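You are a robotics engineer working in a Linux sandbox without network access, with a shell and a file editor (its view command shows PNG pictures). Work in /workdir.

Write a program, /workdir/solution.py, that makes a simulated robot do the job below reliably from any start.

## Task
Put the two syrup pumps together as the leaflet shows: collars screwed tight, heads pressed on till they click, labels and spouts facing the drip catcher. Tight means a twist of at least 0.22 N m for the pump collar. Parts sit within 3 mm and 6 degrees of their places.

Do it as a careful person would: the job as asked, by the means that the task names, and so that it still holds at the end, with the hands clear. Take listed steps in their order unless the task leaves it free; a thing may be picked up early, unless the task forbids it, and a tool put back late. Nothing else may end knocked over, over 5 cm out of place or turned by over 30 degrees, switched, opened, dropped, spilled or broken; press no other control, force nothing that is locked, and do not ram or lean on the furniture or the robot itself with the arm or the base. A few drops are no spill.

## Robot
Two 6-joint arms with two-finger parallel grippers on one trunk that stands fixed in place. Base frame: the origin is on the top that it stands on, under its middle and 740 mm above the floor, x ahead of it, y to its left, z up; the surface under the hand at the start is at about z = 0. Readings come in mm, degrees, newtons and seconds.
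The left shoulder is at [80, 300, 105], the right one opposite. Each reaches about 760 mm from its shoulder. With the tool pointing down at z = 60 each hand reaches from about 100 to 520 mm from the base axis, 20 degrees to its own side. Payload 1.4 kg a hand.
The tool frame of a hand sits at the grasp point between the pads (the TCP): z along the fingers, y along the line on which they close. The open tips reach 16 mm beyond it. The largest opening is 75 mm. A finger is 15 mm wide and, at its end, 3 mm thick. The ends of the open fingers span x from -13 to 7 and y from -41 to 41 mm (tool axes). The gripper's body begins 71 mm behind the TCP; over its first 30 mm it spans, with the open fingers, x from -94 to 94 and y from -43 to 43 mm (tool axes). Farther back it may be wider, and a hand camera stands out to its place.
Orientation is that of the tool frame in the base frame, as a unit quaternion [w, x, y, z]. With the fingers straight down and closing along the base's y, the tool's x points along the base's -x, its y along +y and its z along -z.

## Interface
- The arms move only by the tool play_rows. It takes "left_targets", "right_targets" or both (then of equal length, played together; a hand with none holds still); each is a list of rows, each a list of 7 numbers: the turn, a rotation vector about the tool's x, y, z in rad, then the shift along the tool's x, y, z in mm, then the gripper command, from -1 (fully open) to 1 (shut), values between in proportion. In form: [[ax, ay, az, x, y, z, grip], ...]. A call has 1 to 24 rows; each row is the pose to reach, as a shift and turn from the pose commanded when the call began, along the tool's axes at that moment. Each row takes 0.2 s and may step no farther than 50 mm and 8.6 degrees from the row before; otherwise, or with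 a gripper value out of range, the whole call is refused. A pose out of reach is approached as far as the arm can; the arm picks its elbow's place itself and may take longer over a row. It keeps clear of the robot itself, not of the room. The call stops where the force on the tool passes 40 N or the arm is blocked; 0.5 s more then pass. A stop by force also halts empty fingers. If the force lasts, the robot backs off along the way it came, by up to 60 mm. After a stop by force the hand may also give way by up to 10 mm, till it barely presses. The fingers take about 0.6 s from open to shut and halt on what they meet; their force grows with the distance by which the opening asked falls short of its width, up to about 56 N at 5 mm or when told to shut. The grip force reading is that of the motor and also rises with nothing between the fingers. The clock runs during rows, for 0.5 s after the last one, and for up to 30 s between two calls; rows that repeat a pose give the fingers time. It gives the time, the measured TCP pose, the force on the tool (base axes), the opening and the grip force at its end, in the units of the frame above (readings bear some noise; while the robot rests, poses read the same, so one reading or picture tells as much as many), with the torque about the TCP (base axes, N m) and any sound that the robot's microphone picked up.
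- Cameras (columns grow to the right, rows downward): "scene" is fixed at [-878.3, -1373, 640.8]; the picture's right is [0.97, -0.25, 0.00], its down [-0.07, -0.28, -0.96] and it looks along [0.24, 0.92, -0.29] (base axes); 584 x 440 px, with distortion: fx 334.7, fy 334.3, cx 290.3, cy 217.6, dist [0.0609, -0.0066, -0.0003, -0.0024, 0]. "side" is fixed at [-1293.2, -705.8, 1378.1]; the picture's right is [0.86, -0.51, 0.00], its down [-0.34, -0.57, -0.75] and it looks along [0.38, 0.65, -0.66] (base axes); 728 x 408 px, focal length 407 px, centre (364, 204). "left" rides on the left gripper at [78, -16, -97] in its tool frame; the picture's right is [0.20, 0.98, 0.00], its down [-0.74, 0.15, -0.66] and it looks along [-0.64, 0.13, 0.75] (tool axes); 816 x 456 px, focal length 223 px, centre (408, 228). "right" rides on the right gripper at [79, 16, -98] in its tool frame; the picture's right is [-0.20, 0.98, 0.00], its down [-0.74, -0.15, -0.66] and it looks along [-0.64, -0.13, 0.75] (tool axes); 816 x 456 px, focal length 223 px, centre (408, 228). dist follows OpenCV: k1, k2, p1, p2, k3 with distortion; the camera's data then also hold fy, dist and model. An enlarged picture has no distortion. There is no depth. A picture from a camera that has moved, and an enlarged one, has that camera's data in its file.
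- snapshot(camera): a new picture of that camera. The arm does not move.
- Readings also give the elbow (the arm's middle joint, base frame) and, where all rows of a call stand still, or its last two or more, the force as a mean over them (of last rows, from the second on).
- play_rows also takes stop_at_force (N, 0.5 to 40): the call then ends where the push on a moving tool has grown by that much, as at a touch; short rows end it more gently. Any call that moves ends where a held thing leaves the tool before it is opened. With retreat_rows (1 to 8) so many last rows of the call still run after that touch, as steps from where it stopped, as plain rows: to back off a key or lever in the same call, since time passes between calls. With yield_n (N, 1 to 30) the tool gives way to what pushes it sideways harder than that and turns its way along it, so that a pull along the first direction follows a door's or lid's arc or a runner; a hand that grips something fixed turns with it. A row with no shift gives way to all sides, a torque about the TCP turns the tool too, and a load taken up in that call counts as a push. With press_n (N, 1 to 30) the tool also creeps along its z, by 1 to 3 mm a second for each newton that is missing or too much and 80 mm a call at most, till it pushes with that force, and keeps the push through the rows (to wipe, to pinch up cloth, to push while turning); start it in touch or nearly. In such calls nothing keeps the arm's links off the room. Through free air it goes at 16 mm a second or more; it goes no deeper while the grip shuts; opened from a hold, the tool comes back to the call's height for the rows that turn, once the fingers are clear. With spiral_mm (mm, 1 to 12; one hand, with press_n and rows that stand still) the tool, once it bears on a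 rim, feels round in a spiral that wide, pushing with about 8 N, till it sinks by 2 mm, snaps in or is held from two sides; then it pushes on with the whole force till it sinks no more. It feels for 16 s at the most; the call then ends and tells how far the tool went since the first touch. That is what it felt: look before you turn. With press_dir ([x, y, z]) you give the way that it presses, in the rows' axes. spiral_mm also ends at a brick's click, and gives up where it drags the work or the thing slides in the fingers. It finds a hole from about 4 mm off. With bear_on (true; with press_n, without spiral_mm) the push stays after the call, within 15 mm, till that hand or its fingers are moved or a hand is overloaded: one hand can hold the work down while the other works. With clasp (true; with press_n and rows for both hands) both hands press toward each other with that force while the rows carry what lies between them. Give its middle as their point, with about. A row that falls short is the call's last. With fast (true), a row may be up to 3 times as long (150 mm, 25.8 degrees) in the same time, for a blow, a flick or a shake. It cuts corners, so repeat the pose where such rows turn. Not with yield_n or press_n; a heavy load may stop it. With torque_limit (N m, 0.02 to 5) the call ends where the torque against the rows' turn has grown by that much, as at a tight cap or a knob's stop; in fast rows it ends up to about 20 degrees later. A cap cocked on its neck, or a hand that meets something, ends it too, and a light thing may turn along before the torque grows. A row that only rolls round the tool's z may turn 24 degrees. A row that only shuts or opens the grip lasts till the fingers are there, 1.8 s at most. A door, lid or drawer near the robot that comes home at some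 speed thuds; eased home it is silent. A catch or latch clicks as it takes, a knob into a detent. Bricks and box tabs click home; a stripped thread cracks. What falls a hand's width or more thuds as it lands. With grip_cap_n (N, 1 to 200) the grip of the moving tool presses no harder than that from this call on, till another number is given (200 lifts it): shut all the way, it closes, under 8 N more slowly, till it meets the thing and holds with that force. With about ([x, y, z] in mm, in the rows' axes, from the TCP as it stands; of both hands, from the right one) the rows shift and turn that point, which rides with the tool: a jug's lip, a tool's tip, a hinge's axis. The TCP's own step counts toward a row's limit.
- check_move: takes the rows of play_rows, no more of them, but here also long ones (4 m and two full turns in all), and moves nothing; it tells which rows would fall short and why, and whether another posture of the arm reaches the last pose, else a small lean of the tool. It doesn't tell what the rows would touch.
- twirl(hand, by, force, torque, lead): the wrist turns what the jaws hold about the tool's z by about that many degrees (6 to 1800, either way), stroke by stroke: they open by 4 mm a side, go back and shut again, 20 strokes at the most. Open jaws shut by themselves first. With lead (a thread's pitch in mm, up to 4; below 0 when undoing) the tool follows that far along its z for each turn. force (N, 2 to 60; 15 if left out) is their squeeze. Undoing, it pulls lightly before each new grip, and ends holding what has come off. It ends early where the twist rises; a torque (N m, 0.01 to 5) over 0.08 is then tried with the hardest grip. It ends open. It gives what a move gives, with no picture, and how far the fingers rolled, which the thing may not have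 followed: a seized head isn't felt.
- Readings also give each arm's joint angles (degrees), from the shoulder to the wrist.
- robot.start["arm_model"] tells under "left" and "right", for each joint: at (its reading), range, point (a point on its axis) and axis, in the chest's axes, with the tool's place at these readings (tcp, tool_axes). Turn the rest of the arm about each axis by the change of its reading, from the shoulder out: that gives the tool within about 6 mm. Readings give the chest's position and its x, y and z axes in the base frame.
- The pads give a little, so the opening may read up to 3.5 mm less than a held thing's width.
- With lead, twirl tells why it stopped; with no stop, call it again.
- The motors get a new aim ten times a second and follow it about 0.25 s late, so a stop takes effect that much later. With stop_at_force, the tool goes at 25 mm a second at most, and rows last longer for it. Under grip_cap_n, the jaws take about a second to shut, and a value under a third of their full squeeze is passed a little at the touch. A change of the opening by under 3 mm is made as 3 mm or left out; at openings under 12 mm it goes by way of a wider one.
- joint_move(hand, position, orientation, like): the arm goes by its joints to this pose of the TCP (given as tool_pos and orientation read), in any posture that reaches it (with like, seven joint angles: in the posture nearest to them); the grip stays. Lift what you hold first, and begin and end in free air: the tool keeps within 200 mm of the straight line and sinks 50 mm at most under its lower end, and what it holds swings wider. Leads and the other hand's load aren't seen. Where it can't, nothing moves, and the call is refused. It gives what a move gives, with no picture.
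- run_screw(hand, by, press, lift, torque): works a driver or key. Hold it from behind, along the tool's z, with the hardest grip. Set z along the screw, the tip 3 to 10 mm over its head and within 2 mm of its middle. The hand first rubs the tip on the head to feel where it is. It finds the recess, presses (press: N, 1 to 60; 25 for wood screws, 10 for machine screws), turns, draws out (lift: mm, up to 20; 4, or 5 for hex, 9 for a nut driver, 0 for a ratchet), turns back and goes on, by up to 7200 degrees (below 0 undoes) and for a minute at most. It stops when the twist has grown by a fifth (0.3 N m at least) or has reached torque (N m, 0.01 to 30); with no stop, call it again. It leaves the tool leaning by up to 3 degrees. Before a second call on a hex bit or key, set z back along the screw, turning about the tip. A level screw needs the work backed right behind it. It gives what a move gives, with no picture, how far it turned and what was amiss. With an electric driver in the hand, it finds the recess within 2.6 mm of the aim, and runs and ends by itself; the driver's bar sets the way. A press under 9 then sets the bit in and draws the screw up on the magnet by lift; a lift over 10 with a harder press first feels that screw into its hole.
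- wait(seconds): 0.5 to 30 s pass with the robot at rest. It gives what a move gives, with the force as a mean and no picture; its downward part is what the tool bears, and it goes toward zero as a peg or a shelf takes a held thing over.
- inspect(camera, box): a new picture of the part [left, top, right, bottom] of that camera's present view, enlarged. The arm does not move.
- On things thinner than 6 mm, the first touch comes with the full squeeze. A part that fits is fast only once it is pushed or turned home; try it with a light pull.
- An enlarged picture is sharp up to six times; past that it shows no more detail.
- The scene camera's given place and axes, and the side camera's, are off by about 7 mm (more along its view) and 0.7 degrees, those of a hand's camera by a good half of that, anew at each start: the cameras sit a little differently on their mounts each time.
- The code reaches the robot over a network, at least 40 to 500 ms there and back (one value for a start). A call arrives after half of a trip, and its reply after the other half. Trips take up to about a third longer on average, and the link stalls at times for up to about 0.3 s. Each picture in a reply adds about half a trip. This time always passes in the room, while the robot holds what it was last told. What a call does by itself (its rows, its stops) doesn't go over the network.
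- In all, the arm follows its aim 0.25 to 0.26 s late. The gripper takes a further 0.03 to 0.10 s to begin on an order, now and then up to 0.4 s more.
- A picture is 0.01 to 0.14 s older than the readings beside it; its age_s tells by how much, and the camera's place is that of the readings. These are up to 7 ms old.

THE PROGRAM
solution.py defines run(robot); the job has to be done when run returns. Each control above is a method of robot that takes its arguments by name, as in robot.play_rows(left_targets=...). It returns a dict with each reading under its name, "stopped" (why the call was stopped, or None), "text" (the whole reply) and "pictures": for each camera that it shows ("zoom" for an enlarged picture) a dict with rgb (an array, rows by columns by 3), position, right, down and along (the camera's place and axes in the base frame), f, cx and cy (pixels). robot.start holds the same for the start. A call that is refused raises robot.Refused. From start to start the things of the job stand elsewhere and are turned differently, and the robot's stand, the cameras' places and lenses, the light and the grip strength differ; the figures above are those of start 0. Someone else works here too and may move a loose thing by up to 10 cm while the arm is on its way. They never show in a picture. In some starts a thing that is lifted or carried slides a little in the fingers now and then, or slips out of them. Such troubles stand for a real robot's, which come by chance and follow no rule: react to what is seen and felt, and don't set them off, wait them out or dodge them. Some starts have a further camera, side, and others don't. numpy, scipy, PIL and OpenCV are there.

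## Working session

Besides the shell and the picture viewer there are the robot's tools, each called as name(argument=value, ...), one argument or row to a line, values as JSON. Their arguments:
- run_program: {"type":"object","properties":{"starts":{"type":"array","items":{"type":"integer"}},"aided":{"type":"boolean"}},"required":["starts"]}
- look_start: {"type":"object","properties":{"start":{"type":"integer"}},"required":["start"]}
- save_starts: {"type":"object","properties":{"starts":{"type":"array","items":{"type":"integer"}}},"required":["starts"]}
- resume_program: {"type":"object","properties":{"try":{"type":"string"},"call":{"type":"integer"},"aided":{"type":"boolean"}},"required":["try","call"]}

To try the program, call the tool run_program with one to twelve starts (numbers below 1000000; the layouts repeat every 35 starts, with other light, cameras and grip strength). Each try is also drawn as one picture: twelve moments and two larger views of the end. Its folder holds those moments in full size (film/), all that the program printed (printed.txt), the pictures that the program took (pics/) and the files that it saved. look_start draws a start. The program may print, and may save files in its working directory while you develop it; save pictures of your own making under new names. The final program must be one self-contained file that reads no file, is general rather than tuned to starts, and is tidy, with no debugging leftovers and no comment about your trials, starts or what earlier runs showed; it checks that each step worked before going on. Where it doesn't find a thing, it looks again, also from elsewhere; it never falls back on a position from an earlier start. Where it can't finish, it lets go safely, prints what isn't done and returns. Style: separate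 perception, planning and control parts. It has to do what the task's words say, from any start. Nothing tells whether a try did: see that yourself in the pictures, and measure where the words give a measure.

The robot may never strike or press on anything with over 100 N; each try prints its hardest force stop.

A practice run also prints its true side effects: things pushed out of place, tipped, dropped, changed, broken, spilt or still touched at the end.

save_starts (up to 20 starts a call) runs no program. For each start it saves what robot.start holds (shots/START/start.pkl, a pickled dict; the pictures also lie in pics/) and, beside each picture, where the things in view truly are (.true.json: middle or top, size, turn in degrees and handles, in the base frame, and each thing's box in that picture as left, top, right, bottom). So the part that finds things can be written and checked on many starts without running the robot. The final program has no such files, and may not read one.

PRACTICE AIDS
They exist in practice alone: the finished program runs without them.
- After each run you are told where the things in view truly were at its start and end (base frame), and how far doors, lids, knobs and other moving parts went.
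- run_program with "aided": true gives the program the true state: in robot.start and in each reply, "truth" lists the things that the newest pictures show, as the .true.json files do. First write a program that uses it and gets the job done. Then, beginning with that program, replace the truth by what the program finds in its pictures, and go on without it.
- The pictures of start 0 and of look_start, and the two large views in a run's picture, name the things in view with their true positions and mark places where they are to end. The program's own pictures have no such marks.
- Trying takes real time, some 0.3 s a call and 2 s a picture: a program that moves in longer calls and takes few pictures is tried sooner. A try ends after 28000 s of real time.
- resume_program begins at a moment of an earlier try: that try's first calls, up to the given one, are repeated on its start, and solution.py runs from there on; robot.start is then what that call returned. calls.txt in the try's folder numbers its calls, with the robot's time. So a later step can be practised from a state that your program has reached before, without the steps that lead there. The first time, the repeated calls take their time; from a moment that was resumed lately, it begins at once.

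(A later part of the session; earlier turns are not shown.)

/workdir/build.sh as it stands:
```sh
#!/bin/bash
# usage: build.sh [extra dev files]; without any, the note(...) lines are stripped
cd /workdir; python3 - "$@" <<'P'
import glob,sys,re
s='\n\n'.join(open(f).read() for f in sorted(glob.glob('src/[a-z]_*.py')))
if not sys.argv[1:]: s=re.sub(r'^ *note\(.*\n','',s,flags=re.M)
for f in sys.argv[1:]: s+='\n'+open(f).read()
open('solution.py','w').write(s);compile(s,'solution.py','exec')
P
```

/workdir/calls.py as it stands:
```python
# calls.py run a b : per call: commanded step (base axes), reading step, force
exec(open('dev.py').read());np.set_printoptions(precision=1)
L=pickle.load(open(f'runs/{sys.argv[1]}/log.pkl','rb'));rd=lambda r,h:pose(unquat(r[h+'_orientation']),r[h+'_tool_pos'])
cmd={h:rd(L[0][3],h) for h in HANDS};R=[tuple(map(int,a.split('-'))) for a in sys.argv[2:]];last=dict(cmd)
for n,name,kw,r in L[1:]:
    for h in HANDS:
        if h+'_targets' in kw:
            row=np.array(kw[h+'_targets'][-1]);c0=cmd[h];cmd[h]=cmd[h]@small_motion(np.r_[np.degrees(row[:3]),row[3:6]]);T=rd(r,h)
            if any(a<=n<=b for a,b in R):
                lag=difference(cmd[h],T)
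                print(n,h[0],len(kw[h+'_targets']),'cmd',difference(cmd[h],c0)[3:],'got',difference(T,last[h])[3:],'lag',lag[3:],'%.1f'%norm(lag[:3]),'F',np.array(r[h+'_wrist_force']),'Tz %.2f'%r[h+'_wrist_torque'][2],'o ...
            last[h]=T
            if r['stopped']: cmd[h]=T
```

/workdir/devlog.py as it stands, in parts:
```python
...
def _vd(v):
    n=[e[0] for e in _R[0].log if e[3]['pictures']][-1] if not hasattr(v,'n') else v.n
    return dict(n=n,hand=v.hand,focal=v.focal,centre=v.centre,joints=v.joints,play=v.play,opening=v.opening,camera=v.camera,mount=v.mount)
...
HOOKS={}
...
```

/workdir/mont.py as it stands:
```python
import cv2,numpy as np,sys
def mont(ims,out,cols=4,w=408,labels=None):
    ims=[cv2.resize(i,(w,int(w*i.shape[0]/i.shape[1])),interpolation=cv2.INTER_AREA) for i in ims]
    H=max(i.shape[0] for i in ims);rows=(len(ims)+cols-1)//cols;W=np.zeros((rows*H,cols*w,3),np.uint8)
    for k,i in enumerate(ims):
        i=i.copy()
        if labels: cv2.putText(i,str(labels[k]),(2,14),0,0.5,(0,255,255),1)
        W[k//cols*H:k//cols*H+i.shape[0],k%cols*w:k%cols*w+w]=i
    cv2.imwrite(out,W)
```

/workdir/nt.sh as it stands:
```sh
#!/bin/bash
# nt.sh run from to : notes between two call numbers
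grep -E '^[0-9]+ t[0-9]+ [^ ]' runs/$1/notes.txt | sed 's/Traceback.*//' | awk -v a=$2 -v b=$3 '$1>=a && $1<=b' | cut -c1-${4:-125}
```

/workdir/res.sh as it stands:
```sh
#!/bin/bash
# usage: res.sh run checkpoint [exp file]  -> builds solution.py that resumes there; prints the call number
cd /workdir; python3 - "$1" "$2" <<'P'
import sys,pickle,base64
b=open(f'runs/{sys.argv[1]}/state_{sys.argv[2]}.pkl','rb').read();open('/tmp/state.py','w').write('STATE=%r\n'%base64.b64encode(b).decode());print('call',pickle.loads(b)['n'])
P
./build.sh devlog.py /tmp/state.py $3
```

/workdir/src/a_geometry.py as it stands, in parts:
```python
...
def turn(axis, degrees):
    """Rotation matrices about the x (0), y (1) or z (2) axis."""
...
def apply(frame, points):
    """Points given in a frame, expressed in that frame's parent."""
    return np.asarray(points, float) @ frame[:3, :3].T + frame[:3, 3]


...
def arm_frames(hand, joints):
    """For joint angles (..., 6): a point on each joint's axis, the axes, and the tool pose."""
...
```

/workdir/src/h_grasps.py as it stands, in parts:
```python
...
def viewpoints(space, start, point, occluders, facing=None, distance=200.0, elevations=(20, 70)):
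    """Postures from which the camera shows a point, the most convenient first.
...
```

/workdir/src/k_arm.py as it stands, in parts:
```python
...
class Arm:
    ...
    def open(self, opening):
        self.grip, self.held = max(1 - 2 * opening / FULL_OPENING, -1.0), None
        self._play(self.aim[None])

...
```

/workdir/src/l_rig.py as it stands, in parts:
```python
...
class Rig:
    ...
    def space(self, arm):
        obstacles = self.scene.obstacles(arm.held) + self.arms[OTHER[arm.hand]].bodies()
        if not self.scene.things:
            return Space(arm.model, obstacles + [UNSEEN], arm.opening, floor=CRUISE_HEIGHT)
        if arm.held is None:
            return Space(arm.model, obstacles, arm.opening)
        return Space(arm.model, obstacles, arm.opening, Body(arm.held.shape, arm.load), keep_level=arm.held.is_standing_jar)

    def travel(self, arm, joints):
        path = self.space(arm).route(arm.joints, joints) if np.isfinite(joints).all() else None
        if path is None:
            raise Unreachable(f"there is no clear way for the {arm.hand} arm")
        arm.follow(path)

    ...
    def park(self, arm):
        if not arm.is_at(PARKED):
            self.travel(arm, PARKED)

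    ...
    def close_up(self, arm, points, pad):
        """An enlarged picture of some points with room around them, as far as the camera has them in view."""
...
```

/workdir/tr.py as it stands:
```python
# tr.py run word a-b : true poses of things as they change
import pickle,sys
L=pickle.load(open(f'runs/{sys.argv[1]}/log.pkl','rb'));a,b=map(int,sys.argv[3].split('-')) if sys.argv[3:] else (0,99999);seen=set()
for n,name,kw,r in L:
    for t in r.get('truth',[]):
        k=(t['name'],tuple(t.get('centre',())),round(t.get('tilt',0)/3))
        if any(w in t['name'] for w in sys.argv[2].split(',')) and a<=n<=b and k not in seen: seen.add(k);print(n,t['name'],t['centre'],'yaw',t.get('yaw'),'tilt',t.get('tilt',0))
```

run_program(
  starts=[76,77,78,79,80,81,82,83],
  aided=true,
)

```text
start 76: the program ran to its end; ended at 2163 s after 1494 calls; force stops 0; side effects: none; picture: runs/023_start76/film.png
truly, at the start (base frame, mm): syrup stand middle [370.0, -20.0, 24.0], turned -88.0 degrees; drip catcher middle [178.0, 14.0, 9.0], turned -173.0 degrees; brown sugar jar middle [383.0, 164.0, 67.0], turned -115.0 degrees; pump barrel middle [150.0, 139.0, 11.0], turned 27.0 degrees; pump spring middle [364.0, 313.0, 15.0], turned -163.0 degrees; pump plunger middle [295.0, 202.0, 46.0], turned -90.0 degrees; honey jar middle [415.0, -239.0, 67.0], turned 6.0 degrees; pump barrel middle [174.0, -273.0, 11.0], turned 174.0 degrees; pump spring middle [429.0, -141.0, 15.0], turned 38.0 degrees; pump plunger middle [299.0, -221.0, 46.0], turned -92.0 degrees; pump collar middle [415.0, 307.0, 16.0], turned -85.0 degrees; pump head middle [183.0, 258.0, 14.0], turned -91.0 degrees; pump collar middle [406.0, -328.0, 16.0], turned 56.0 degrees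; pump head middle [136.0, -133.0, 14.0], turned -135.0 degrees; parts drainer middle [299.0, -248.0, 24.0], turned -92.0 degrees; parts drainer middle [295.0, 230.0, 24.0], turned -90.0 degrees
truly, at the end (base frame, mm): syrup stand middle [371.0, -20.0, 24.0], turned -88.0 degrees; drip catcher middle [340.0, -21.0, 17.0], turned -88.0 degrees; brown sugar jar middle [398.0, 27.0, 75.0], turned -89.0 degrees; pump barrel middle [399.0, 27.0, 90.0], turned 59.0 degrees; pump plunger middle [399.0, 28.0, 159.0], turned -136.0 degrees; honey jar middle [402.0, -65.0, 75.0], turned -89.0 degrees; pump barrel middle [402.0, -65.0, 90.0], turned 91.0 degrees; pump plunger middle [403.0, -64.0, 159.0], turned -134.0 degrees; pump collar middle [402.0, -65.0, 146.0], turned -156.0 degrees; pump head middle [380.0, -65.0, 198.0], turned -88.0 degrees; pump collar middle [398.0, 27.0, 146.0], turned -3.0 degrees; pump head middle [377.0, 27.0, 199.0], turned -87.0 degrees; short divider middle [209.0, -550.0, 24.0], turned -90.0 degrees; short divider middle [245.0, -550.0, 24.0], turned -90.0 degrees; long divider middle [281.0, -550.0, 24.0], turned -90.0 degrees; divider stand middle [245.0, -550.0, 9.0], turned -90.0 degrees
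Setback: the catcher isn't where it was.
Setback: the honey jar was let fall.
Setback: the spring was let fall.
Setback: the collar was let fall.
Setback: the head was let fall.
Setback: the right arm was held up: a pose was out of reach.
Both pumps are assembled.

start 77: the program ran to its end; ended at 1516 s after 837 calls; force stops 0; side effects: none; picture: runs/023_start77/film.png
truly, at the start (base frame, mm): syrup stand middle [318.0, 121.0, 24.0], turned 3.0 degrees; drip catcher middle [147.0, 103.0, 9.0], turned -108.0 degrees; brown sugar jar middle [424.0, 516.0, 67.0], turned 58.0 degrees; pump barrel middle [410.0, 394.0, 11.0], turned -151.0 degrees; pump spring middle [467.0, 129.0, 15.0], turned -90.0 degrees; pump plunger middle [295.0, 352.0, 46.0], turned -90.0 degrees; honey jar middle [374.0, -17.0, 67.0], turned 62.0 degrees; pump barrel middle [610.0, -75.0, 11.0], turned -82.0 degrees; pump plunger middle [283.0, -114.0, 46.0], turned -94.0 degrees; pump collar middle [145.0, 320.0, 16.0], turned 12.0 degrees; pump head middle [175.0, 515.0, 14.0], turned -1.0 degrees; pump collar middle [494.0, -217.0, 16.0], turned 145.0 degrees; pump head middle [257.0, -6.0, 14.0], turned -23.0 degrees; rice box cover middle [413.0, -400.0, 18.0], turned -90.0 degrees; parts drainer middle [295.0, 380.0, 24.0], turned -90.0 degrees; long divider middle [281.0, -400.0, 24.0], turned -90.0 degrees
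truly, at the end (base frame, mm): syrup stand middle [318.0, 121.0, 24.0], turned 3.0 degrees; drip catcher middle [319.0, 89.0, 17.0], turned -177.0 degrees; brown sugar jar middle [270.0, 149.0, 75.0], turned 3.0 degrees; pump barrel middle [270.0, 149.0, 91.0], turned 18.0 degrees; pump plunger middle [338.0, 406.0, 46.0], turned -79.0 degrees; honey jar middle [363.0, 153.0, 75.0], turned 3.0 degrees; pump barrel middle [363.0, 153.0, 91.0], turned 44.0 degrees; pump plunger middle [283.0, -114.0, 46.0], turned -94.0 degrees; pump collar middle [145.0, 320.0, 16.0], turned 12.0 degrees; pump head middle [175.0, 515.0, 14.0], turned -1.0 degrees; pump collar middle [494.0, -217.0, 16.0], turned 145.0 degrees; pump head middle [177.0, -52.0, 11.0], turned -25.0 degrees; short divider middle [209.0, -400.0, 24.0], turned -90.0 degrees; short divider middle [245.0, -400.0, 24.0], turned -90.0 degrees; long divider middle [281.0, -400.0, 24.0], turned -90.0 degrees
Setback: the brown jar was let fall.
Setback: the spring was let fall.
Setback: the spring didn't go where it was pushed.
Setback: the spring didn't go where it was pushed.
Setback: the fingers missed the spring.
Setback: the spring isn't where it was.
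Setback: the spring isn't where it was.
Setback: the spring isn't where it was.
Setback: the spring isn't where it was.
Setback: the spring isn't where it was.
Setback: the spring isn't where it was.
Setback: the spring isn't where it was.
Setback: the fingers missed the spring.
Not done: fit the spring of the honey jar; fit the plunger of the brown jar; fit the plunger of the honey jar; fit the collar of the brown jar; tighten the collar of the brown jar; fit the collar of the honey jar; tighten the collar of the honey jar; fit the head of the brown jar; fit the head of the honey jar; set the head of the brown jar right; set the head of the honey jar right; take the hands clear.

start 78: the program ran to its end; ended at 2338 s after 1557 calls; force stops 0; side effects: none; picture: runs/023_start78/film.png
truly, at the start (base frame, mm): syrup stand middle [391.0, 204.0, 24.0], turned -96.0 degrees; drip catcher middle [234.0, 172.0, 9.0], turned 70.0 degrees; brown sugar jar middle [389.0, 465.0, 67.0], turned -141.0 degrees; pump barrel middle [175.0, 494.0, 19.0], turned 118.0 degrees; pump plunger middle [225.0, 411.0, 46.0], turned -75.0 degrees; honey jar middle [492.0, 2.0, 67.0], turned 104.0 degrees; pump barrel middle [341.0, -139.0, 15.0], turned -45.0 degrees; pump collar middle [394.0, 563.0, 16.0], turned -20.0 degrees; pump head middle [472.0, 501.0, 14.0], turned -11.0 degrees; pump collar middle [545.0, -148.0, 16.0], turned 92.0 degrees; pump head middle [116.0, 33.0, 14.0], turned 116.0 degrees; rice box cover middle [413.0, -350.0, 18.0], turned -90.0 degrees; parts drainer middle [218.0, 438.0, 24.0], turned -75.0 degrees; long divider middle [281.0, -350.0, 24.0], turned -90.0 degrees; short divider middle [245.0, -350.0, 24.0],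 turned -90.0 degrees; divider stand middle [245.0, -350.0, 9.0], turned -90.0 degrees
truly, at the end (base frame, mm): syrup stand middle [391.0, 204.0, 24.0], turned -97.0 degrees; drip catcher middle [361.0, 208.0, 17.0], turned 84.0 degrees; brown sugar jar middle [427.0, 246.0, 75.0], turned -98.0 degrees; pump barrel middle [426.0, 246.0, 90.0], turned -172.0 degrees; pump plunger middle [426.0, 246.0, 159.0], turned 168.0 degrees; honey jar middle [416.0, 155.0, 75.0], turned -98.0 degrees; pump barrel middle [416.0, 155.0, 90.0], turned 51.0 degrees; pump plunger middle [416.0, 155.0, 159.0], turned -38.0 degrees; pump collar middle [427.0, 246.0, 146.0], turned 160.0 degrees; pump head middle [394.0, 158.0, 198.0], turned -97.0 degrees; pump collar middle [416.0, 155.0, 146.0], turned -82.0 degrees; pump head middle [404.0, 248.0, 198.0], turned -97.0 degrees; short divider middle [245.0, -350.0, 24.0], turned -90.0 degrees; short divider middle [209.0, -350.0, 24.0], turned -90.0 degrees; long divider middle [281.0, -350.0, 24.0], turned -90.0 degrees
Setback: the honey jar was let fall.
Setback: the spring was let fall.
Setback: the collar was let fall.
Setback: the collar slipped out of the fingers.
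Setback: the head isn't where it was.
Setback: the head was let fall.
Setback: the head didn't go where it was pushed.
Both pumps are assembled.

start 79: the program ran to its end; ended at 2812 s after 1512 calls; force stops 0; side effects: none; picture: runs/023_start79/film.png
truly, at the start (base frame, mm): syrup stand middle [408.0, 6.0, 24.0], turned -90.0 degrees; drip catcher middle [202.0, -86.0, 9.0], turned -1.0 degrees; brown sugar jar middle [374.0, 172.0, 67.0], turned 90.0 degrees; pump barrel middle [217.0, 44.0, 11.0], turned 82.0 degrees; pump spring middle [94.0, 170.0, 15.0], turned 150.0 degrees; pump plunger middle [286.0, 212.0, 46.0], turned -88.0 degrees; honey jar middle [562.0, -174.0, 67.0], turned 170.0 degrees; pump barrel middle [192.0, -258.0, 11.0], turned -77.0 degrees; pump spring middle [508.0, -398.0, 15.0], turned -87.0 degrees; pump plunger middle [332.0, -250.0, 46.0], turned -103.0 degrees; pump collar middle [238.0, 402.0, 16.0], turned 123.0 degrees; pump head middle [387.0, 316.0, 14.0], turned 109.0 degrees; pump collar middle [472.0, -225.0, 16.0], turned -137.0 degrees; pump head middle [199.0, -169.0, 14.0], turned -123.0 degrees; parts drainer middle [326.0, -278.0, 24.0], turned -103.0 degrees; parts drainer middle [285.0, 240.0, 24.0], turned -88.0 degrees
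truly, at the end (base frame, mm): syrup stand middle [408.0, 6.0, 24.0], turned -90.0 degrees; drip catcher middle [378.0, 5.0, 17.0], turned -90.0 degrees; brown sugar jar middle [437.0, 52.0, 75.0], turned -90.0 degrees; pump barrel middle [437.0, 52.0, 90.0], turned 21.0 degrees; pump plunger middle [438.0, 51.0, 159.0], turned -153.0 degrees; honey jar middle [438.0, -40.0, 75.0], turned -91.0 degrees; pump barrel middle [438.0, -40.0, 90.0], turned 125.0 degrees; pump plunger middle [437.0, -41.0, 159.0], turned -113.0 degrees; pump collar middle [438.0, -40.0, 146.0], turned -65.0 degrees; pump head middle [415.0, 51.0, 198.0], turned -90.0 degrees; pump collar middle [437.0, 52.0, 146.0], turned -57.0 degrees; pump head middle [415.0, -41.0, 199.0], turned -90.0 degrees; short divider middle [245.0, -550.0, 24.0], turned -90.0 degrees; short divider middle [209.0, -550.0, 24.0], turned -90.0 degrees; long divider middle [281.0, -550.0, 24.0], turned -90.0 degrees; divider stand middle [245.0, -550.0, 9.0], turned -90.0 degrees
Setback: the brown jar was let fall.
Setback: the spring was let fall.
Setback: the spring didn't stay where it was put.
Setback: the collar was let fall.
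Setback: the collar lies otherwise than planned for.
Setback: the head was let fall.
Setback: the head didn't go where it was pushed.
Both pumps are assembled.

start 80: the program ran to its end; ended at 2128 s after 1383 calls; force stops 0; side effects: none; picture: runs/023_start80/film.png
truly, at the start (base frame, mm): syrup stand middle [368.0, 78.0, 24.0], turned -87.0 degrees; drip catcher middle [134.0, 101.0, 9.0], turned 34.0 degrees; brown sugar jar middle [459.0, 264.0, 67.0], turned -101.0 degrees; pump barrel middle [340.0, 317.0, 15.0], turned -82.0 degrees; pump spring middle [175.0, 280.0, 15.0], turned -21.0 degrees; pump plunger middle [284.0, 279.0, 46.0], turned -88.0 degrees; honey jar middle [397.0, -90.0, 67.0], turned 12.0 degrees; pump barrel middle [452.0, -223.0, 11.0], turned -28.0 degrees; pump spring middle [459.0, -95.0, 15.0], turned -30.0 degrees; pump plunger middle [282.0, -159.0, 46.0], turned -91.0 degrees; pump collar middle [341.0, 461.0, 16.0], turned -162.0 degrees; pump head middle [122.0, 404.0, 14.0], turned 162.0 degrees; pump collar middle [588.0, -116.0, 16.0], turned 105.0 degrees; pump head middle [136.0, -58.0, 14.0], turned -131.0 degrees; parts drainer middle [282.0, 307.0, 24.0], turned -88.0 degrees; rice box cover middle [413.0, -450.0, 18.0], turned -90.0 degrees
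truly, at the end (base frame, mm): 
Setback: the brown jar was let fall.
Setback: there is no way to bring the barrel to its place.
Setback: the spring was let fall.
Setback: the spring isn't where it was.
Setback: the spring didn't go where it was pushed.
Setback: the spring didn't go where it was pushed.
Setback: the spring didn't go where it was pushed.
Setback: the collar was let fall.
Setback: there is no way to bring the collar to its place.
Setback: there is no way to bring the collar to its place.
Setback: there is no way to bring the collar to its place.
Setback: there is no way to bring the collar to its place.
Setback: there is no way to bring the collar to its place.
Setback: there is no way to bring the collar to its place.
Setback: there is no way to bring the collar to its place.
Setback: there is no way to bring the collar to its place.
Setback: there is no way to bring the collar to its place.
Setback: there is no way to bring the collar to its place.
Setback: there is no way to bring the collar to its place.
Not done: fit the collar of the honey jar; tighten the collar of the honey jar; fit the head of the brown jar; fit the head of the honey jar; set the head of the brown jar right; set the head of the honey jar right; take the hands clear.

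start 81: the program ran to its end; ended at 981 s after 627 calls; force stops 0; side effects: none; picture: runs/023_start81/film.png
truly, at the start (base frame, mm): syrup stand middle [369.0, 181.0, 24.0], turned 11.0 degrees; drip catcher middle [155.0, 141.0, 9.0], turned 2.0 degrees; brown sugar jar middle [139.0, 435.0, 67.0], turned 150.0 degrees; pump barrel middle [449.0, 542.0, 11.0], turned -145.0 degrees; pump spring middle [295.0, 302.0, 15.0], turned -90.0 degrees; pump plunger middle [310.0, 443.0, 46.0], turned -91.0 degrees; honey jar middle [529.0, -146.0, 67.0], turned 69.0 degrees; pump barrel middle [572.0, -5.0, 11.0], turned -106.0 degrees; pump spring middle [431.0, -138.0, 15.0], turned -73.0 degrees; pump collar middle [390.0, 521.0, 16.0], turned 106.0 degrees; pump head middle [190.0, 256.0, 14.0], turned 66.0 degrees; pump collar middle [144.0, -42.0, 16.0], turned 95.0 degrees; pump head middle [145.0, 57.0, 14.0], turned 172.0 degrees; rice box cover middle [413.0, -350.0, 18.0], turned -90.0 degrees; long divider middle [281.0, -350.0, 24.0], turned -90.0 degrees; short divider middle [245.0, -350.0, 24.0], turned -90.0 degrees
truly, at the end (base frame, mm): syrup stand middle [369.0, 181.0, 24.0], turned 11.0 degrees; drip catcher middle [375.0, 151.0, 17.0], turned 11.0 degrees; brown sugar jar middle [318.0, 202.0, 75.0], turned 11.0 degrees; pump barrel middle [407.0, 219.0, 91.0], turned 79.0 degrees; pump plunger middle [310.0, 443.0, 46.0], turned -91.0 degrees; honey jar middle [408.0, 219.0, 75.0], turned 11.0 degrees; pump barrel middle [317.0, 201.0, 91.0], turned 132.0 degrees; pump plunger middle [307.0, -1.0, 46.0], turned -102.0 degrees; pump collar middle [390.0, 521.0, 16.0], turned 106.0 degrees; pump head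 middle [190.0, 256.0, 14.0], turned 66.0 degrees; pump collar middle [144.0, -42.0, 16.0], turned 95.0 degrees; pump head middle [145.0, 57.0, 14.0], turned 172.0 degrees
Setback: the brown jar was let fall.
Setback: the spring was let fall.
Setback: the spring isn't where it was.
Setback: the spring isn't where it was.
Setback: the spring isn't where it was.
Setback: the spring didn't go where it was pushed.
Setback: the spring isn't where it was.
Setback: there is no room to push the spring.
Setback: there is no room to push the spring.
Setback: there is no room to push the spring.
Setback: there is no room to push the spring.
Setback: there is no room to push the spring.
Setback: there is no room to push the spring.
Not done: fit the spring of the honey jar; fit the plunger of the brown jar; fit the plunger of the honey jar; fit the collar of the brown jar; tighten the collar of the brown jar; fit the collar of the honey jar; tighten the collar of the honey jar; fit the head of the brown jar; fit the head of the honey jar; set the head of the brown jar right; set the head of the honey jar right; take the hands clear.

start 82: the program ran to its end; ended at 341 s after 193 calls; force stops 0; side effects: none; picture: runs/023_start82/film.png
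truly, at the start (base frame, mm): syrup stand middle [370.0, 101.0, 24.0], turned -91.0 degrees; drip catcher middle [182.0, 93.0, 9.0], turned -17.0 degrees; brown sugar jar middle [322.0, 332.0, 67.0], turned -141.0 degrees; pump barrel middle [368.0, 484.0, 11.0], turned 75.0 degrees; honey jar middle [113.0, -51.0, 67.0], turned -162.0 degrees; pump barrel middle [439.0, -143.0, 11.0], turned 5.0 degrees; pump plunger middle [242.0, -60.0, 46.0], turned -91.0 degrees; pump collar middle [364.0, 407.0, 16.0], turned -94.0 degrees; pump head middle [378.0, 230.0, 14.0], turned 81.0 degrees; pump collar middle [550.0, -269.0, 16.0], turned 48.0 degrees; pump head middle [117.0, -163.0, 14.0], turned 117.0 degrees; leaflet middle [551.0, 237.0, 133.0], turned -90.0 degrees; rice box cover middle [363.0, -450.0, 18.0], turned -90.0 degrees; parts drainer middle [213.0, 299.0, 24.0], turned -92.0 degrees; long divider middle [231.0, -450.0, 24.0], turned -90.0 degrees; short divider middle [195.0, -450.0, 24.0], turned -90.0 degrees
truly, at the end (base frame, mm): syrup stand middle [370.0, 101.0, 24.0], turned -91.0 degrees; drip catcher middle [339.0, 101.0, 17.0], turned -91.0 degrees; brown sugar jar middle [400.0, 146.0, 75.0], turned -92.0 degrees; honey jar middle [83.0, 38.0, 28.0], turned -158.0 degrees; pump barrel middle [439.0, -143.0, 11.0], turned 5.0 degrees; pump spring middle [316.0, -65.0, 15.0], turned 152.0 degrees; pump plunger middle [242.0, -60.0, 46.0], turned -91.0 degrees; pump collar middle [364.0, 407.0, 16.0], turned -94.0 degrees; pump head middle [378.0, 230.0, 14.0], turned 81.0 degrees; pump collar middle [550.0, -269.0, 16.0], turned 48.0 degrees; pump head middle [117.0, -163.0, 14.0], turned 117.0 degrees; long divider middle [231.0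, -450.0, 24.0], turned -90.0 degrees; short divider middle [195.0, -450.0, 24.0], turned -90.0 degrees; short divider middle [159.0, -450.0, 24.0], turned -90.0 degrees
Setback: the honey jar was let fall.
Setback: the right arm was held up: a pose was out of reach.
Setback: the right arm was held up: a pose was out of reach.
Setback: the right arm was held up: a pose was out of reach.
Setback: the right arm was held up: a pose was out of reach.
Setback: the right arm was held up: a pose was out of reach.
Setback: the right arm was held up: a pose was out of reach.
Setback: the right arm was held up: a pose was out of reach.
Setback: the right arm was held up: a pose was out of reach.
Not done: fit the honey jar; fit the barrel of the brown jar; fit the barrel of the honey jar; fit the spring of the brown jar; fit the spring of the honey jar; fit the plunger of the brown jar; fit the plunger of the honey jar; fit the collar of the brown jar; tighten the collar of the brown jar; fit the collar of the honey jar; tighten the collar of the honey jar; fit the head of the brown jar; fit the head of the honey jar; set the head of the brown jar right; set the head of the honey jar right; take the hands clear.

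start 83: the program ran to its end; ended at 2054 s after 1438 calls; force stops 0; side effects: none; picture: runs/023_start83/film.png
truly, at the start (base frame, mm): syrup stand middle [416.0, 0.0, 24.0], turned -90.0 degrees; drip catcher middle [250.0, 5.0, 9.0], turned -105.0 degrees; brown sugar jar middle [417.0, 343.0, 67.0], turned -171.0 degrees; pump barrel middle [350.0, 195.0, 15.0], turned -133.0 degrees; pump spring middle [351.0, 116.0, 15.0], turned 133.0 degrees; pump plunger middle [295.0, 202.0, 46.0], turned -90.0 degrees; honey jar middle [468.0, -199.0, 67.0], turned -9.0 degrees; pump barrel middle [517.0, -339.0, 17.0], turned 22.0 degrees; pump spring middle [374.0, -159.0, 15.0], turned 102.0 degrees; pump plunger middle [258.0, -247.0, 46.0], turned -79.0 degrees; pump collar middle [73.0, 139.0, 16.0], turned 172.0 degrees; pump head middle [190.0, 163.0, 14.0], turned -104.0 degrees; pump collar middle [387.0, -300.0, 16.0], turned 109.0 degrees; pump head middle [267.0, -385.0, 22.0], turned 61.0 degrees; parts drainer middle [295.0, 230.0, 24.0], turned -90.0 degrees; parts drainer middle [263.0, -275.0, 24.0], turned -79.0 degrees
truly, at the end (base frame, mm): syrup stand middle [416.0, 0.0, 24.0], turned -90.0 degrees; drip catcher middle [385.0, 0.0, 17.0], turned -90.0 degrees; brown sugar jar middle [446.0, 46.0, 75.0], turned -91.0 degrees; pump barrel middle [446.0, 46.0, 90.0], turned 23.0 degrees; pump plunger middle [446.0, 45.0, 159.0], turned -93.0 degrees; honey jar middle [446.0, -46.0, 75.0], turned -91.0 degrees; pump barrel middle [446.0, -46.0, 90.0], turned 148.0 degrees; pump plunger middle [446.0, -46.0, 159.0], turned -47.0 degrees; pump collar middle [446.0, 46.0, 146.0], turned -84.0 degrees; pump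 head middle [424.0, 45.0, 198.0], turned -90.0 degrees; pump collar middle [446.0, -46.0, 146.0], turned 2.0 degrees; pump head middle [424.0, -46.0, 198.0], turned -90.0 degrees; short divider middle [209.0, -550.0, 24.0], turned -90.0 degrees; short divider middle [245.0, -550.0, 24.0], turned -90.0 degrees; long divider middle [281.0, -550.0, 24.0], turned -90.0 degrees
Setback: the honey jar was let fall.
Setback: there is no way to bring the barrel to its place.
Setback: the spring was let fall.
Setback: the collar isn't where it was.
Setback: the collar was let fall.
Setback: the head was let fall.
Both pumps are assembled.
```

```bash
cd /workdir && export OMP_NUM_THREADS=1; ls -ld --time-style=+%H:%M runs/02[123]* | awk '{print $6,$7}' | paste -sd' '; ./nt.sh 023_start82 140 193 | grep -v STEP | cut -c1-110 | head -14; python3 calls.py 023_start82 176-186 | cut -c1-200; python3 tr.py 023_start82 honey 150-193 | tail -7
```

```text
23:59 runs/021_start49 00:14 runs/021_start54 00:09 runs/021_start70 00:09 runs/021_start71 00:11 runs/021_start72 23:59 runs/021_start73 00:09 runs/021_start74 02:03 runs/021_start75 02:55 runs/022_start75 03:52 runs/023_start76 03:32 runs/023_start77 03:59 runs/023_start78 04:12 runs/023_start79 03:47 runs/023_start80 03:21 runs/023_start81 03:07 runs/023_start82 03:52 runs/023_start83
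145 t233 in brown jar [ 0.2 -0.1 -0.3  0.4 -0.3 -0.3]
149 t237 #19 measure brown jar s0.83 n137 d[ 0.  -0.  -0.4  0.4  0.3 -0.3] at [403.4 142.7   7.6]
149 t237 rests brown jar [ 0.  -0.  -0.3  0.5  0.3 -0.3]
151 t239 label brown jar [1. 0. 0. 0.] [1. 0. 0. 0.]
151 t239 CHECKPOINT 2
151 t239 move honey jar left tilt 30 final True
154 t245 #20 measure honey jar s0.71 n158 d[-0.1 -0.1  0.2 -0.1 -1.9 -0.6] at [115.  -56.5  -0.6]
157 t247 #21 measure honey jar s0.77 n157 d[-0.1 -0.   0.   0.5  0.1  0.2] at [115.6 -56.6  -0.5]
160 t252 gripped 55.4 of 56.0 miss 1.6
162 t254 #22 held honey jar s0.77 n150 d[ 0.1 -0.  -0.  -0.2  1.2 -0.5] at [117.1 -52.   17.8]
162 t254 DROP honey jar at [117.2 -53.   85.3]
164 t256 SETBACK the honey jar was let falloint(job,k)
173 t268 doubted []
173 t268 found honey jar s1.99 lean 90 at [83.8 34.3 27.5]
176 r 15 cmd [ 146.6  405.1 -186.3] got [ 145.3  404.6 -184. ] lag [ 0.9  0.7 -1.3] 0.8 F [-2.8 -3.3 -3.4] Tz 0.03 o 47.9  
177 r 14 cmd [-312.5  181.8 -173.7] got [-281.4  183.3 -157. ] lag [-30.3  -0.8 -18. ] 6.5 F [ 1.2 -3.1 -1.2] Tz 0.00 o 47.9  right hand out of reach, approached as far as the arm can: row 12 (row 12:
178 r 1 cmd [0. 0. 0.] got [-0.1  0.   0.1] lag [-30.2  -0.8 -18.1] 6.5 F [ 0.6 -3.6 -1.8] Tz -0.01 o 47.9  the right forearm leant on something, up to 5 N
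179 r 3 cmd [-30.   -4.8 -17.9] got [0. 0. 0.] lag [-60.1  -5.6 -36. ] 13.0 F [ 1.  -4.3 -0.9] Tz -0.03 o 47.9  right hand out of reach, approached as far as the arm can: row 1 (row 1: the arm would m
180 r 1 cmd [-0.  0.  0.] got [0. 0. 0.] lag [-60.1  -5.6 -36. ] 13.0 F [ 1.3 -4.  -0.7] Tz -0.02 o 47.9  the left forearm leant on something, up to 5 N
181 r 3 cmd [-29.2  -8.7 -17.7] got [0. 0. 0.] lag [-89.3 -14.3 -53.7] 19.5 F [ 0.3 -3.6 -0.2] Tz -0.04 o 47.9  right hand out of reach, approached as far as the arm can: row 1 (row 1: the arm would m
182 r 1 cmd [-0.  0.  0.] got [0. 0. 0.] lag [-89.3 -14.3 -53.7] 19.5 F [-0.3 -4.  -1. ] Tz -0.01 o 47.9  the left forearm leant on something, up to 4 N
183 r 3 cmd [-28.1 -12.5 -17.1] got [0. 0. 0.] lag [-117.4  -26.7  -70.8] 26.0 F [-0.2 -3.5 -0.8] Tz -0.02 o 47.9  right hand out of reach, approached as far as the arm can: row 1 (row 1: the arm woul
184 r 1 cmd [-0.  0.  0.] got [0. 0. 0.] lag [-117.4  -26.7  -70.8] 26.0 F [ 0.5 -4.7 -1.1] Tz 0.00 o 47.9  the left forearm leant on something, up to 4 N
185 r 3 cmd [-26.7 -16.1 -16.3] got [0. 0. 0.] lag [-144.1  -42.9  -87.1] 32.5 F [ 1.2 -3.8 -1. ] Tz -0.02 o 47.9  right hand out of reach, approached as far as the arm can: row 1 (row 1: the arm woul
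186 r 1 cmd [-0.  0. -0.] got [0. 0. 0.] lag [-144.1  -42.9  -87.1] 32.5 F [ 1.4 -4.3 -0.4] Tz -0.03 o 47.9  the left forearm leant on something, up to 4 N
150 honey jar [113.0, -51.0, 67.0] yaw -162.0 tilt 0
160 honey jar [115.0, -51.0, 67.0] yaw -161.0 tilt 0
161 honey jar [116.0, -48.0, 85.0] yaw -161.0 tilt 1
163 honey jar [83.0, 38.0, 28.0] yaw -158.0 tilt 90
```

```bash
cd /workdir && export OMP_NUM_THREADS=1 && cat > t.py <<'P'
exec(open('dev.py').read())
import re
for run in sorted(glob.glob('runs/0[12][0-9]_*/log.pkl')):
    if int(run[5:8])<17: continue
    L=pickle.load(open(run,'rb'));c=0
    for n,name,kw,r in L:
        for l in r.get('text','').split('\n'):
            if any(w in l for w in('leant','would meet','brush','touched','struck')) and c<2:
                c+=1;print(run[5:-8],n,l[:210]);print('    ',np.array(r['left_joint angles']).round(),np.array(r['right_joint angles']).round(),np.array(r['left_tool_pos']).round(),np.array(r['right_tool_pos']).round())
P
python3 t.py; ls runs/023_start82/film; sed -n 95,203p src/a_geometry.py
```

```text
018_start35 232 left hand out of reach, approached as far as the arm can: row 3 (row 3: the arm would meet the robot's body; short by 8.0 mm and 0.0 degrees)
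     [  76.  -12.    0.  131.   82.   81. -106.] [-49. -28.   0.  74.  55.  91.   0.] [107. 174.  64.] [ 229. -499.  457.]
018_start35 891 right hand out of reach, approached as far as the arm can: row 3 (row 3: the arm would meet the robot's body; short by 4.0 mm and 0.0 degrees)
     [-49. -27.   0.  74.  56.  91.  -0.] [77. 37.  0. 88. 49. 47. 89.] [229. 500. 456.] [ 17. 153.  58.]
018_start44 458 right hand out of reach, approached as far as the arm can: row 4 (row 4: the arm would meet the robot's body; short by 5.0 mm and 0.0 degrees)
     [-50. -28.   0.  75.  55.  90.   0.] [ 78.  28.   0.  94.  28.  56. -49.] [228. 500. 456.] [ 93. 176.  45.]
018_start45 1094 left hand out of reach, approached as far as the arm can: row 2 (row 2: the arm would meet the robot's body; short by 6.0 mm and 0.0 degrees)
     [-69.  -5.   0. 128.  77.  87.  12.] [-50. -28.   0.  75.  55.  90.   0.] [118. 398.  75.] [ 226. -500.  456.]
018_start45 1098 left hand out of reach, approached as far as the arm can: row 2 (row 2: the arm would meet the robot's body; short by 10.0 mm and 0.0 degrees)
     [-74.  -6.   0. 129.  78.  86.  16.] [-50. -28.   0.  75.  55.  90.   0.] [114. 397.  77.] [ 226. -500.  456.]
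020_start47 415 right hand out of reach, approached as far as the arm can: row 12 (row 12: the arm would meet the other arm; short by 22.0 mm and 2.0 degrees)
     [-50. -28.   0.  74.  56.  90.   0.] [ 87.  32.   0.  64.  72. 125.  72.] [227. 499. 457.] [144. 140. 131.]
021_start72 1187 the left forearm leant on something, up to 5 N
     [ 44.  17.   0. 108.  48.  50. -87.] [-49. -28.   0.  74.  55.  90.   0.] [269.   1.  38.] [ 230. -499.  457.]
021_start72 1188 the left forearm leant on something, up to 6 N
     [ 44.  17.   0. 108.  48.  50. -87.] [-49. -28.   0.  74.  55.  90.   0.] [268.   1.  38.] [ 230. -499.  457.]
023_start76 1405 right hand out of reach, approached as far as the arm can: row 1 (row 1: the arm would meet the robot's body; short by 6.0 mm and 0.0 degrees)
     [-49. -29.   0.  76.  55.  91.   0.] [ 81.  49.   0.  59.  40. 114.  38.] [227. 496. 453.] [193. 254.  46.]
023_start82 177 right hand out of reach, approached as far as the arm can: row 12 (row 12: the arm would meet the other arm; short by 31.0 mm and 6.0 degrees)
     [-49. -28.   0.  75.  56.  90.   0.] [ 88.  34.   0.  63.  80.  90. -17.] [229. 498. 452.] [ 92.  88. 114.]
023_start82 177 the right forearm leant on something, up to 6 N
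     [-49. -28.   0.  75.  56.  90.   0.] [ 88.  34.   0.  63.  80.  90. -17.] [229. 498. 452.] [ 92.  88. 114.]
00_0s.png
01_22s.png
02_41s.png
03_63s.png
04_108s.png
05_128s.png
06_153s.png
07_183s.png
08_214s.png
09_254s.png
10_301s.png
11_341s.png


def difference(a, b):
    """Turn and shift from pose b to pose a, along the base axes."""
    return np.concatenate([rotation_vector(a[..., :3, :3] @ np.swapaxes(b[..., :3, :3], -1, -2)),
                           a[..., :3, 3] - b[..., :3, 3]], -1)


def blend(a, b, share):
    """Poses on the straight way from a to b."""
    step = np.multiply.outer(share, difference(b, a))
    return pose(small_motion(step)[..., :3, :3] @ a[:3, :3], a[:3, 3] + step[..., 3:])


def norm(vectors):
    return np.linalg.norm(vectors, axis=-1)


def unit(vectors):
    return vectors / np.maximum(norm(vectors), 1e-12)[..., None]


def wrap(degrees, period=360.0):
    return (degrees + period / 2) % period - period / 2


def yaw_of(frame):
    return float(np.degrees(np.arctan2(frame[1, 0], frame[0, 0])))


def lean_of(frame):
    """Angle between the frame's z and the vertical."""
    return float(np.degrees(np.arccos(np.clip(frame[2, 2], -1.0, 1.0))))


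def plumb(frame):
    """The frame with its z made vertical."""
    return upright(*frame[:3, 3], yaw_of(frame))


def arm_base(hand):
    return np.array([60.0, 300.0 * SIDE[hand], 105.0])


def arm_frames(hand, joints):
    """For joint angles (..., 6): a point on each joint's axis, the axes, and the tool pose."""
    q, side = np.moveaxis(np.asarray(joints, float), -1, 0), SIDE[hand]
    swing = turn(2, -side * q[0])
    upper = swing @ turn(1, q[1])
    fore = upper @ turn(1, q[2] - 90)
    wrist = fore @ turn(1, q[3] - 90)
    palm = wrist @ turn(0, side * (q[4] - 90))
    tool = palm @ turn(2, side * q[5])
    shoulder = arm_base(hand) + swing[..., 0] * SHOULDER_OFFSET
    elbow = shoulder + upper[..., 2] * UPPER_ARM
    bend = elbow + fore[..., 0] * FOREARM[0] + fore[..., 2] * FOREARM[1]
    centre = bend - wrist[..., 2] * WRIST_DROP
    points = np.stack([shoulder - swing[..., 0] * SHOULDER_OFFSET, shoulder, elbow, bend, centre, centre], -2)
    axes = np.stack([-side * swing[..., 2], swing[..., 1], swing[..., 1], swing[..., 1],
                     side * wrist[..., 0], side * palm[..., 2]], -2)
    return points, axes, pose(tool @ TOOL_DOWN, centre + tool @ WRIST_TO_TCP)


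def tool_pose(hand, joints):
    return arm_frames(hand, joints)[2]


def joint_angles(hand, tool):
    """Joint angles (..., 6) that give the tool poses; NaN where the arm is too short."""
    side, rotation = SIDE[hand], tool[..., :3, :3] @ TOOL_DOWN
    centre = tool[..., :3, 3] - rotation @ WRIST_TO_TCP - arm_base(hand)
    swing = np.degrees(np.arctan2(centre[..., 1], centre[..., 0]))
    local = turn(2, -swing) @ rotation
    pitch = np.arctan2(local[..., 0, 2], local[..., 2, 2])
    sideways = np.degrees(np.arcsin(np.clip(-local[..., 1, 2], -1.0, 1.0)))
    roll = np.degrees(np.arctan2(local[..., 1, 0], local[..., 1, 1]))
    out = np.hypot(centre[..., 0], centre[..., 1]) - SHOULDER_OFFSET + WRIST_DROP * np.sin(pitch)
    high = centre[..., 2] + WRIST_DROP * np.cos(pitch)
    forearm = np.hypot(*FOREARM)
    cosine = (out ** 2 + high ** 2 - UPPER_ARM ** 2 - forearm ** 2) / (2 * UPPER_ARM * forearm)
    fold = np.arccos(np.where(np.abs(cosine) <= 1, cosine, np.nan))
    shoulder = np.degrees(np.arctan2(out, high)
                          - np.arctan2(forearm * np.sin(fold), UPPER_ARM + forearm * np.cos(fold)))
    elbow = np.degrees(fold + np.arctan2(FOREARM[1], FOREARM[0]))
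    return np.stack([-side * swing, shoulder, elbow, np.degrees(pitch) + 180 - shoulder - elbow,
                     90 + side * sideways, side * roll], -1)


def joint_margin(joints):
    """Degrees left to the nearest end of a joint's range; negative when out of reach."""
    return np.nan_to_num(np.minimum(joints - JOINT_LOW, JOINT_HIGH - joints).min(-1), nan=-99.0)


def levers(hand, joints, point):
    """The matrix that turns a force and a torque (N m) at a point of the tool into joint torques."""
    points, axes, tool = arm_frames(hand, joints)
    return np.hstack([np.cross(axes, apply(tool, point) - points) / 1000, axes])


def gravity_torques(hand, joints):
    """Torque (N m) that the arm's own weight puts on each joint."""
    points, axes, tool = arm_frames(hand, joints)
    centres = [(points[..., k, :] + points[..., k + 1, :]) / 2 for k in (1, 2, 3, 4)]
    centres.append(points[..., 5, :] + tool[..., :3, :3] @ (15.0, 0.0, 60.0))
    torques = np.zeros(np.shape(joints))
    for link, (centre, mass) in enumerate(zip(centres, (1.2, 1.0, 0.45, 0.35, 0.7)), start=1):
        moment = np.cross(centre[..., None, :] - points, -UP * mass * 9.81e-3)
        torques += (moment * axes).sum(-1) * (np.arange(6) <= link)
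    return torques
```

```bash
cd /workdir && export OMP_NUM_THREADS=1 && sed -n 1,50p src/a_geometry.py | grep -v '^$' | sed -n 1,45p; python3 -c "
import cv2
for p in ('runs/023_start82/film/11_341s.png','runs/023_start82/film.png'): print(cv2.imread(p).shape)"; cat > t.py <<'P'
exec(open('dev.py').read())
for h,q in (('left',[44,17,108,48,50,-87]),('left',[-49,-28,75,56,90,0]),('right',[88,34,63,80,90,-17]),('right',[87,32,64,72,125,72]),('right',[81,49,59,40,114,38])):
    p,a,t=arm_frames(h,np.array(q,float));print(h,p[2:5].round().tolist(),t[:3,3].round(),'cam',apply(t,(87,0,-110)).round())
P
python3 t.py; ./nt.sh 021_start72 1180 1195 100
```

```text
"""Assembles the two syrup pumps of the leaflet with a two-armed robot.
Parts of this file:
  geometry     poses, arm kinematics and the shapes of the parts
  perception   self-calibration, finding the parts, measuring their poses
  planning     clearance checks, paths, grasps and ways to bring a part to its place
  control      arm motions and the skills that pick, fit, screw and press
  job          the steps of the leaflet in their order, each one checked
Lengths are in mm, angles in degrees, forces in N. A pose is a 4 x 4 matrix in the base frame.
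"""
import itertools
from contextlib import suppress
from dataclasses import dataclass, field, replace
from functools import cached_property, lru_cache, partial
import cv2
import numpy as np
from scipy import ndimage
from scipy.sparse.csgraph import dijkstra
from scipy.spatial.transform import Rotation
# ======================================================================================
# Geometry: poses and kinematics
# ======================================================================================
HANDS = ("left", "right")
SIDE = {"left": 1, "right": -1}
OTHER = {"left": "right", "right": "left"}
UP = np.array([0.0, 0.0, 1.0])
TOOL_DOWN = np.diag([-1.0, 1.0, -1.0])
JOINT_LOW = np.array([-148.0, -88.0, 2.0, -88.0, 2.0, -118.0])
JOINT_HIGH = np.array([173.0, 118.0, 175.0, 88.0, 178.0, 118.0])
SHOULDER_OFFSET, UPPER_ARM, FOREARM, WRIST_DROP = 20.0, 264.0, (245.0, 60.0), 74.0
WRIST_TO_TCP = np.array([-44.0, 0.0, -166.3])
JOINT_STIFFNESS = np.array([1.4, 1.4, 1.4, 0.175, 0.175, 0.175])
JOINT_STICKING = np.array([0.25, 0.4, 0.5, 0.55, 0.3, 0.25])
FULL_OPENING = 75.0
def turn(axis, degrees):
    """Rotation matrices about the x (0), y (1) or z (2) axis."""
    angle = np.radians(np.asarray(degrees, float))
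    i, j = (axis + 1) % 3, (axis + 2) % 3
    rotation = np.zeros(angle.shape + (3, 3))
    rotation[..., axis, axis] = 1.0
    rotation[..., i, i] = rotation[..., j, j] = np.cos(angle)
    rotation[..., j, i] = np.sin(angle)
    rotation[..., i, j] = -np.sin(angle)
    return rotation
(400, 640, 3)
(1000, 1280, 3)
left [[130.0, 232.0, 357.0], [299.0, 69.0, 266.0], [306.0, 63.0, 193.0]] [267.  -1.  38.] cam [356. 103.  66.]
left [[-8.0, 222.0, 338.0], [83.0, 326.0, 549.0], [130.0, 380.0, 532.0]] [230. 495. 452.] cam [146. 399. 392.]
right [[66.0, -132.0, 324.0], [75.0, 118.0, 354.0], [75.0, 122.0, 280.0]] [ 86.  88. 111.] cam [109.  -2. 217.]
right [[68.0, -140.0, 329.0], [81.0, 109.0, 363.0], [82.0, 125.0, 291.0]] [144. 141. 131.] cam [ 12. 113. 167.]
right [[94.0, -83.0, 278.0], [134.0, 165.0, 260.0], [140.0, 204.0, 197.0]] [191. 253.  40.] cam [ 83. 169.  71.]
1181 t2131 #154 measure head s0.85 n189 d[0.2 0.2 0.2 0.9 0.7 0.4] at [251.3   9.8   0.5]
1183 t2133 #155 measure head s0.86 n188 d[0.1 0.2 0.1 0.4 0.4 0.1] at [251.7  10.2   0.5]
1191 t2147 gripped 26.4 of 28.0 miss 9.1
1193 t2149 #156 held head s0.20 n169 d[-0.3 -1.3  0.5  1.6  0.4  1.1] at [233.3  24.4   9.6]
1193 t2149 #157 held head s0.21 n168 d[-0.3 -1.8 -0.1  1.5  0.1  1.5] at [232.9  24.2   9.5]
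1193 t2149 #158 held head s0.21 n157 d[ 0.6 11.1  0.4 -0.6  0.1  1. ] at [233.9  26.1   7.2]
1193 t2149 DROP head at [238.8  45.   25.6]
1195 t2153 SETBACK the head was let fallheckpoint(job,k)
```

View /workdir/runs/023_start82/film/11_341s.png

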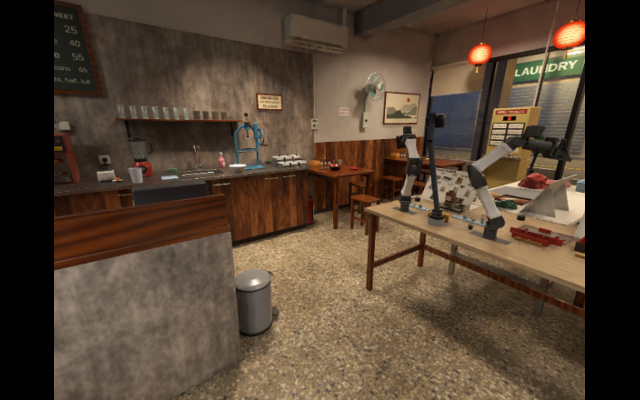

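```bash
cd /workdir && export OMP_NUM_THREADS=1 && cat > exp13.py <<'P'
def _arm(job):
    rig=job.rig;L,R=rig.arms['left'],rig.arms['right'];out=[]
    for q in ([0,10,70,88,90,0],[45,10,70,88,90,0],[80,0,80,60,90,0],[0,-20,110,0,90,0],[-10,30,40,60,130,60]):
        with suppress(Setback):
            rig.park(R);rig.travel(L,np.array(q,float));P=arm_frames('left',L.joints)[0]
            for pt,dist,az,el in ((P[4],280,-90,(-5,15)),(P[2],330,-80,(-10,10)),(P[4],260,-40,(0,30))):
                o=viewpoints(rig.space(R),R.joints,pt,[],turn(2,az)[:,0],dist,el)
                if o:
                    rig.travel(R,o[0][1]);v=rig.close_up(R,pt[None],130);out.append((_vd(v),L.joints,L.tool))
    _pk.dump(out,open('arm.pkl','wb'));job.steps=lambda:[]
HOOKS['first']=_arm
P
./res.sh 023_start82 0 exp13.py
```

```text
call 40
```

resume_program(
  try="023_start82",
  call=40,
)

```text
start 82: the program ran to its end; ended at 167 s after 39 calls; force stops 0; side effects: none; picture: runs/024_start82/film.png
truly, at the start (base frame, mm): syrup stand middle [370.0, 101.0, 24.0], turned -91.0 degrees; drip catcher middle [182.0, 93.0, 9.0], turned -17.0 degrees; brown sugar jar middle [322.0, 332.0, 67.0], turned -141.0 degrees; pump barrel middle [368.0, 484.0, 11.0], turned 75.0 degrees; honey jar middle [113.0, -51.0, 67.0], turned -162.0 degrees; pump barrel middle [439.0, -143.0, 11.0], turned 5.0 degrees; pump plunger middle [242.0, -60.0, 46.0], turned -91.0 degrees; pump collar middle [364.0, 407.0, 16.0], turned -94.0 degrees; pump head middle [378.0, 230.0, 14.0], turned 81.0 degrees; pump collar middle [550.0, -269.0, 16.0], turned 48.0 degrees; pump head middle [117.0, -163.0, 14.0], turned 117.0 degrees; leaflet middle [551.0, 237.0, 133.0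], turned -90.0 degrees; rice box cover middle [363.0, -450.0, 18.0], turned -90.0 degrees; parts drainer middle [213.0, 299.0, 24.0], turned -92.0 degrees; long divider middle [231.0, -450.0, 24.0], turned -90.0 degrees; short divider middle [195.0, -450.0, 24.0], turned -90.0 degrees
truly, at the end (base frame, mm): syrup stand middle [370.0, 101.0, 24.0], turned -91.0 degrees; drip catcher middle [182.0, 93.0, 9.0], turned -17.0 degrees; brown sugar jar middle [322.0, 332.0, 67.0], turned -141.0 degrees; pump barrel middle [368.0, 484.0, 11.0], turned 75.0 degrees; honey jar middle [113.0, -51.0, 67.0], turned -162.0 degrees; pump barrel middle [439.0, -143.0, 11.0], turned 5.0 degrees; pump plunger middle [242.0, -60.0, 46.0], turned -91.0 degrees; pump collar middle [364.0, 407.0, 16.0], turned -94.0 degrees; pump head middle [378.0, 230.0, 14.0], turned 81.0 degrees; pump collar middle [550.0, -269.0, 16.0], turned 48.0 degrees; pump head middle [117.0, -163.0, 14.0], turned 117.0 degrees; leaflet middle [551.0, 237.0, 133.0], turned -90.0 degrees
Both pumps are assembled.
```

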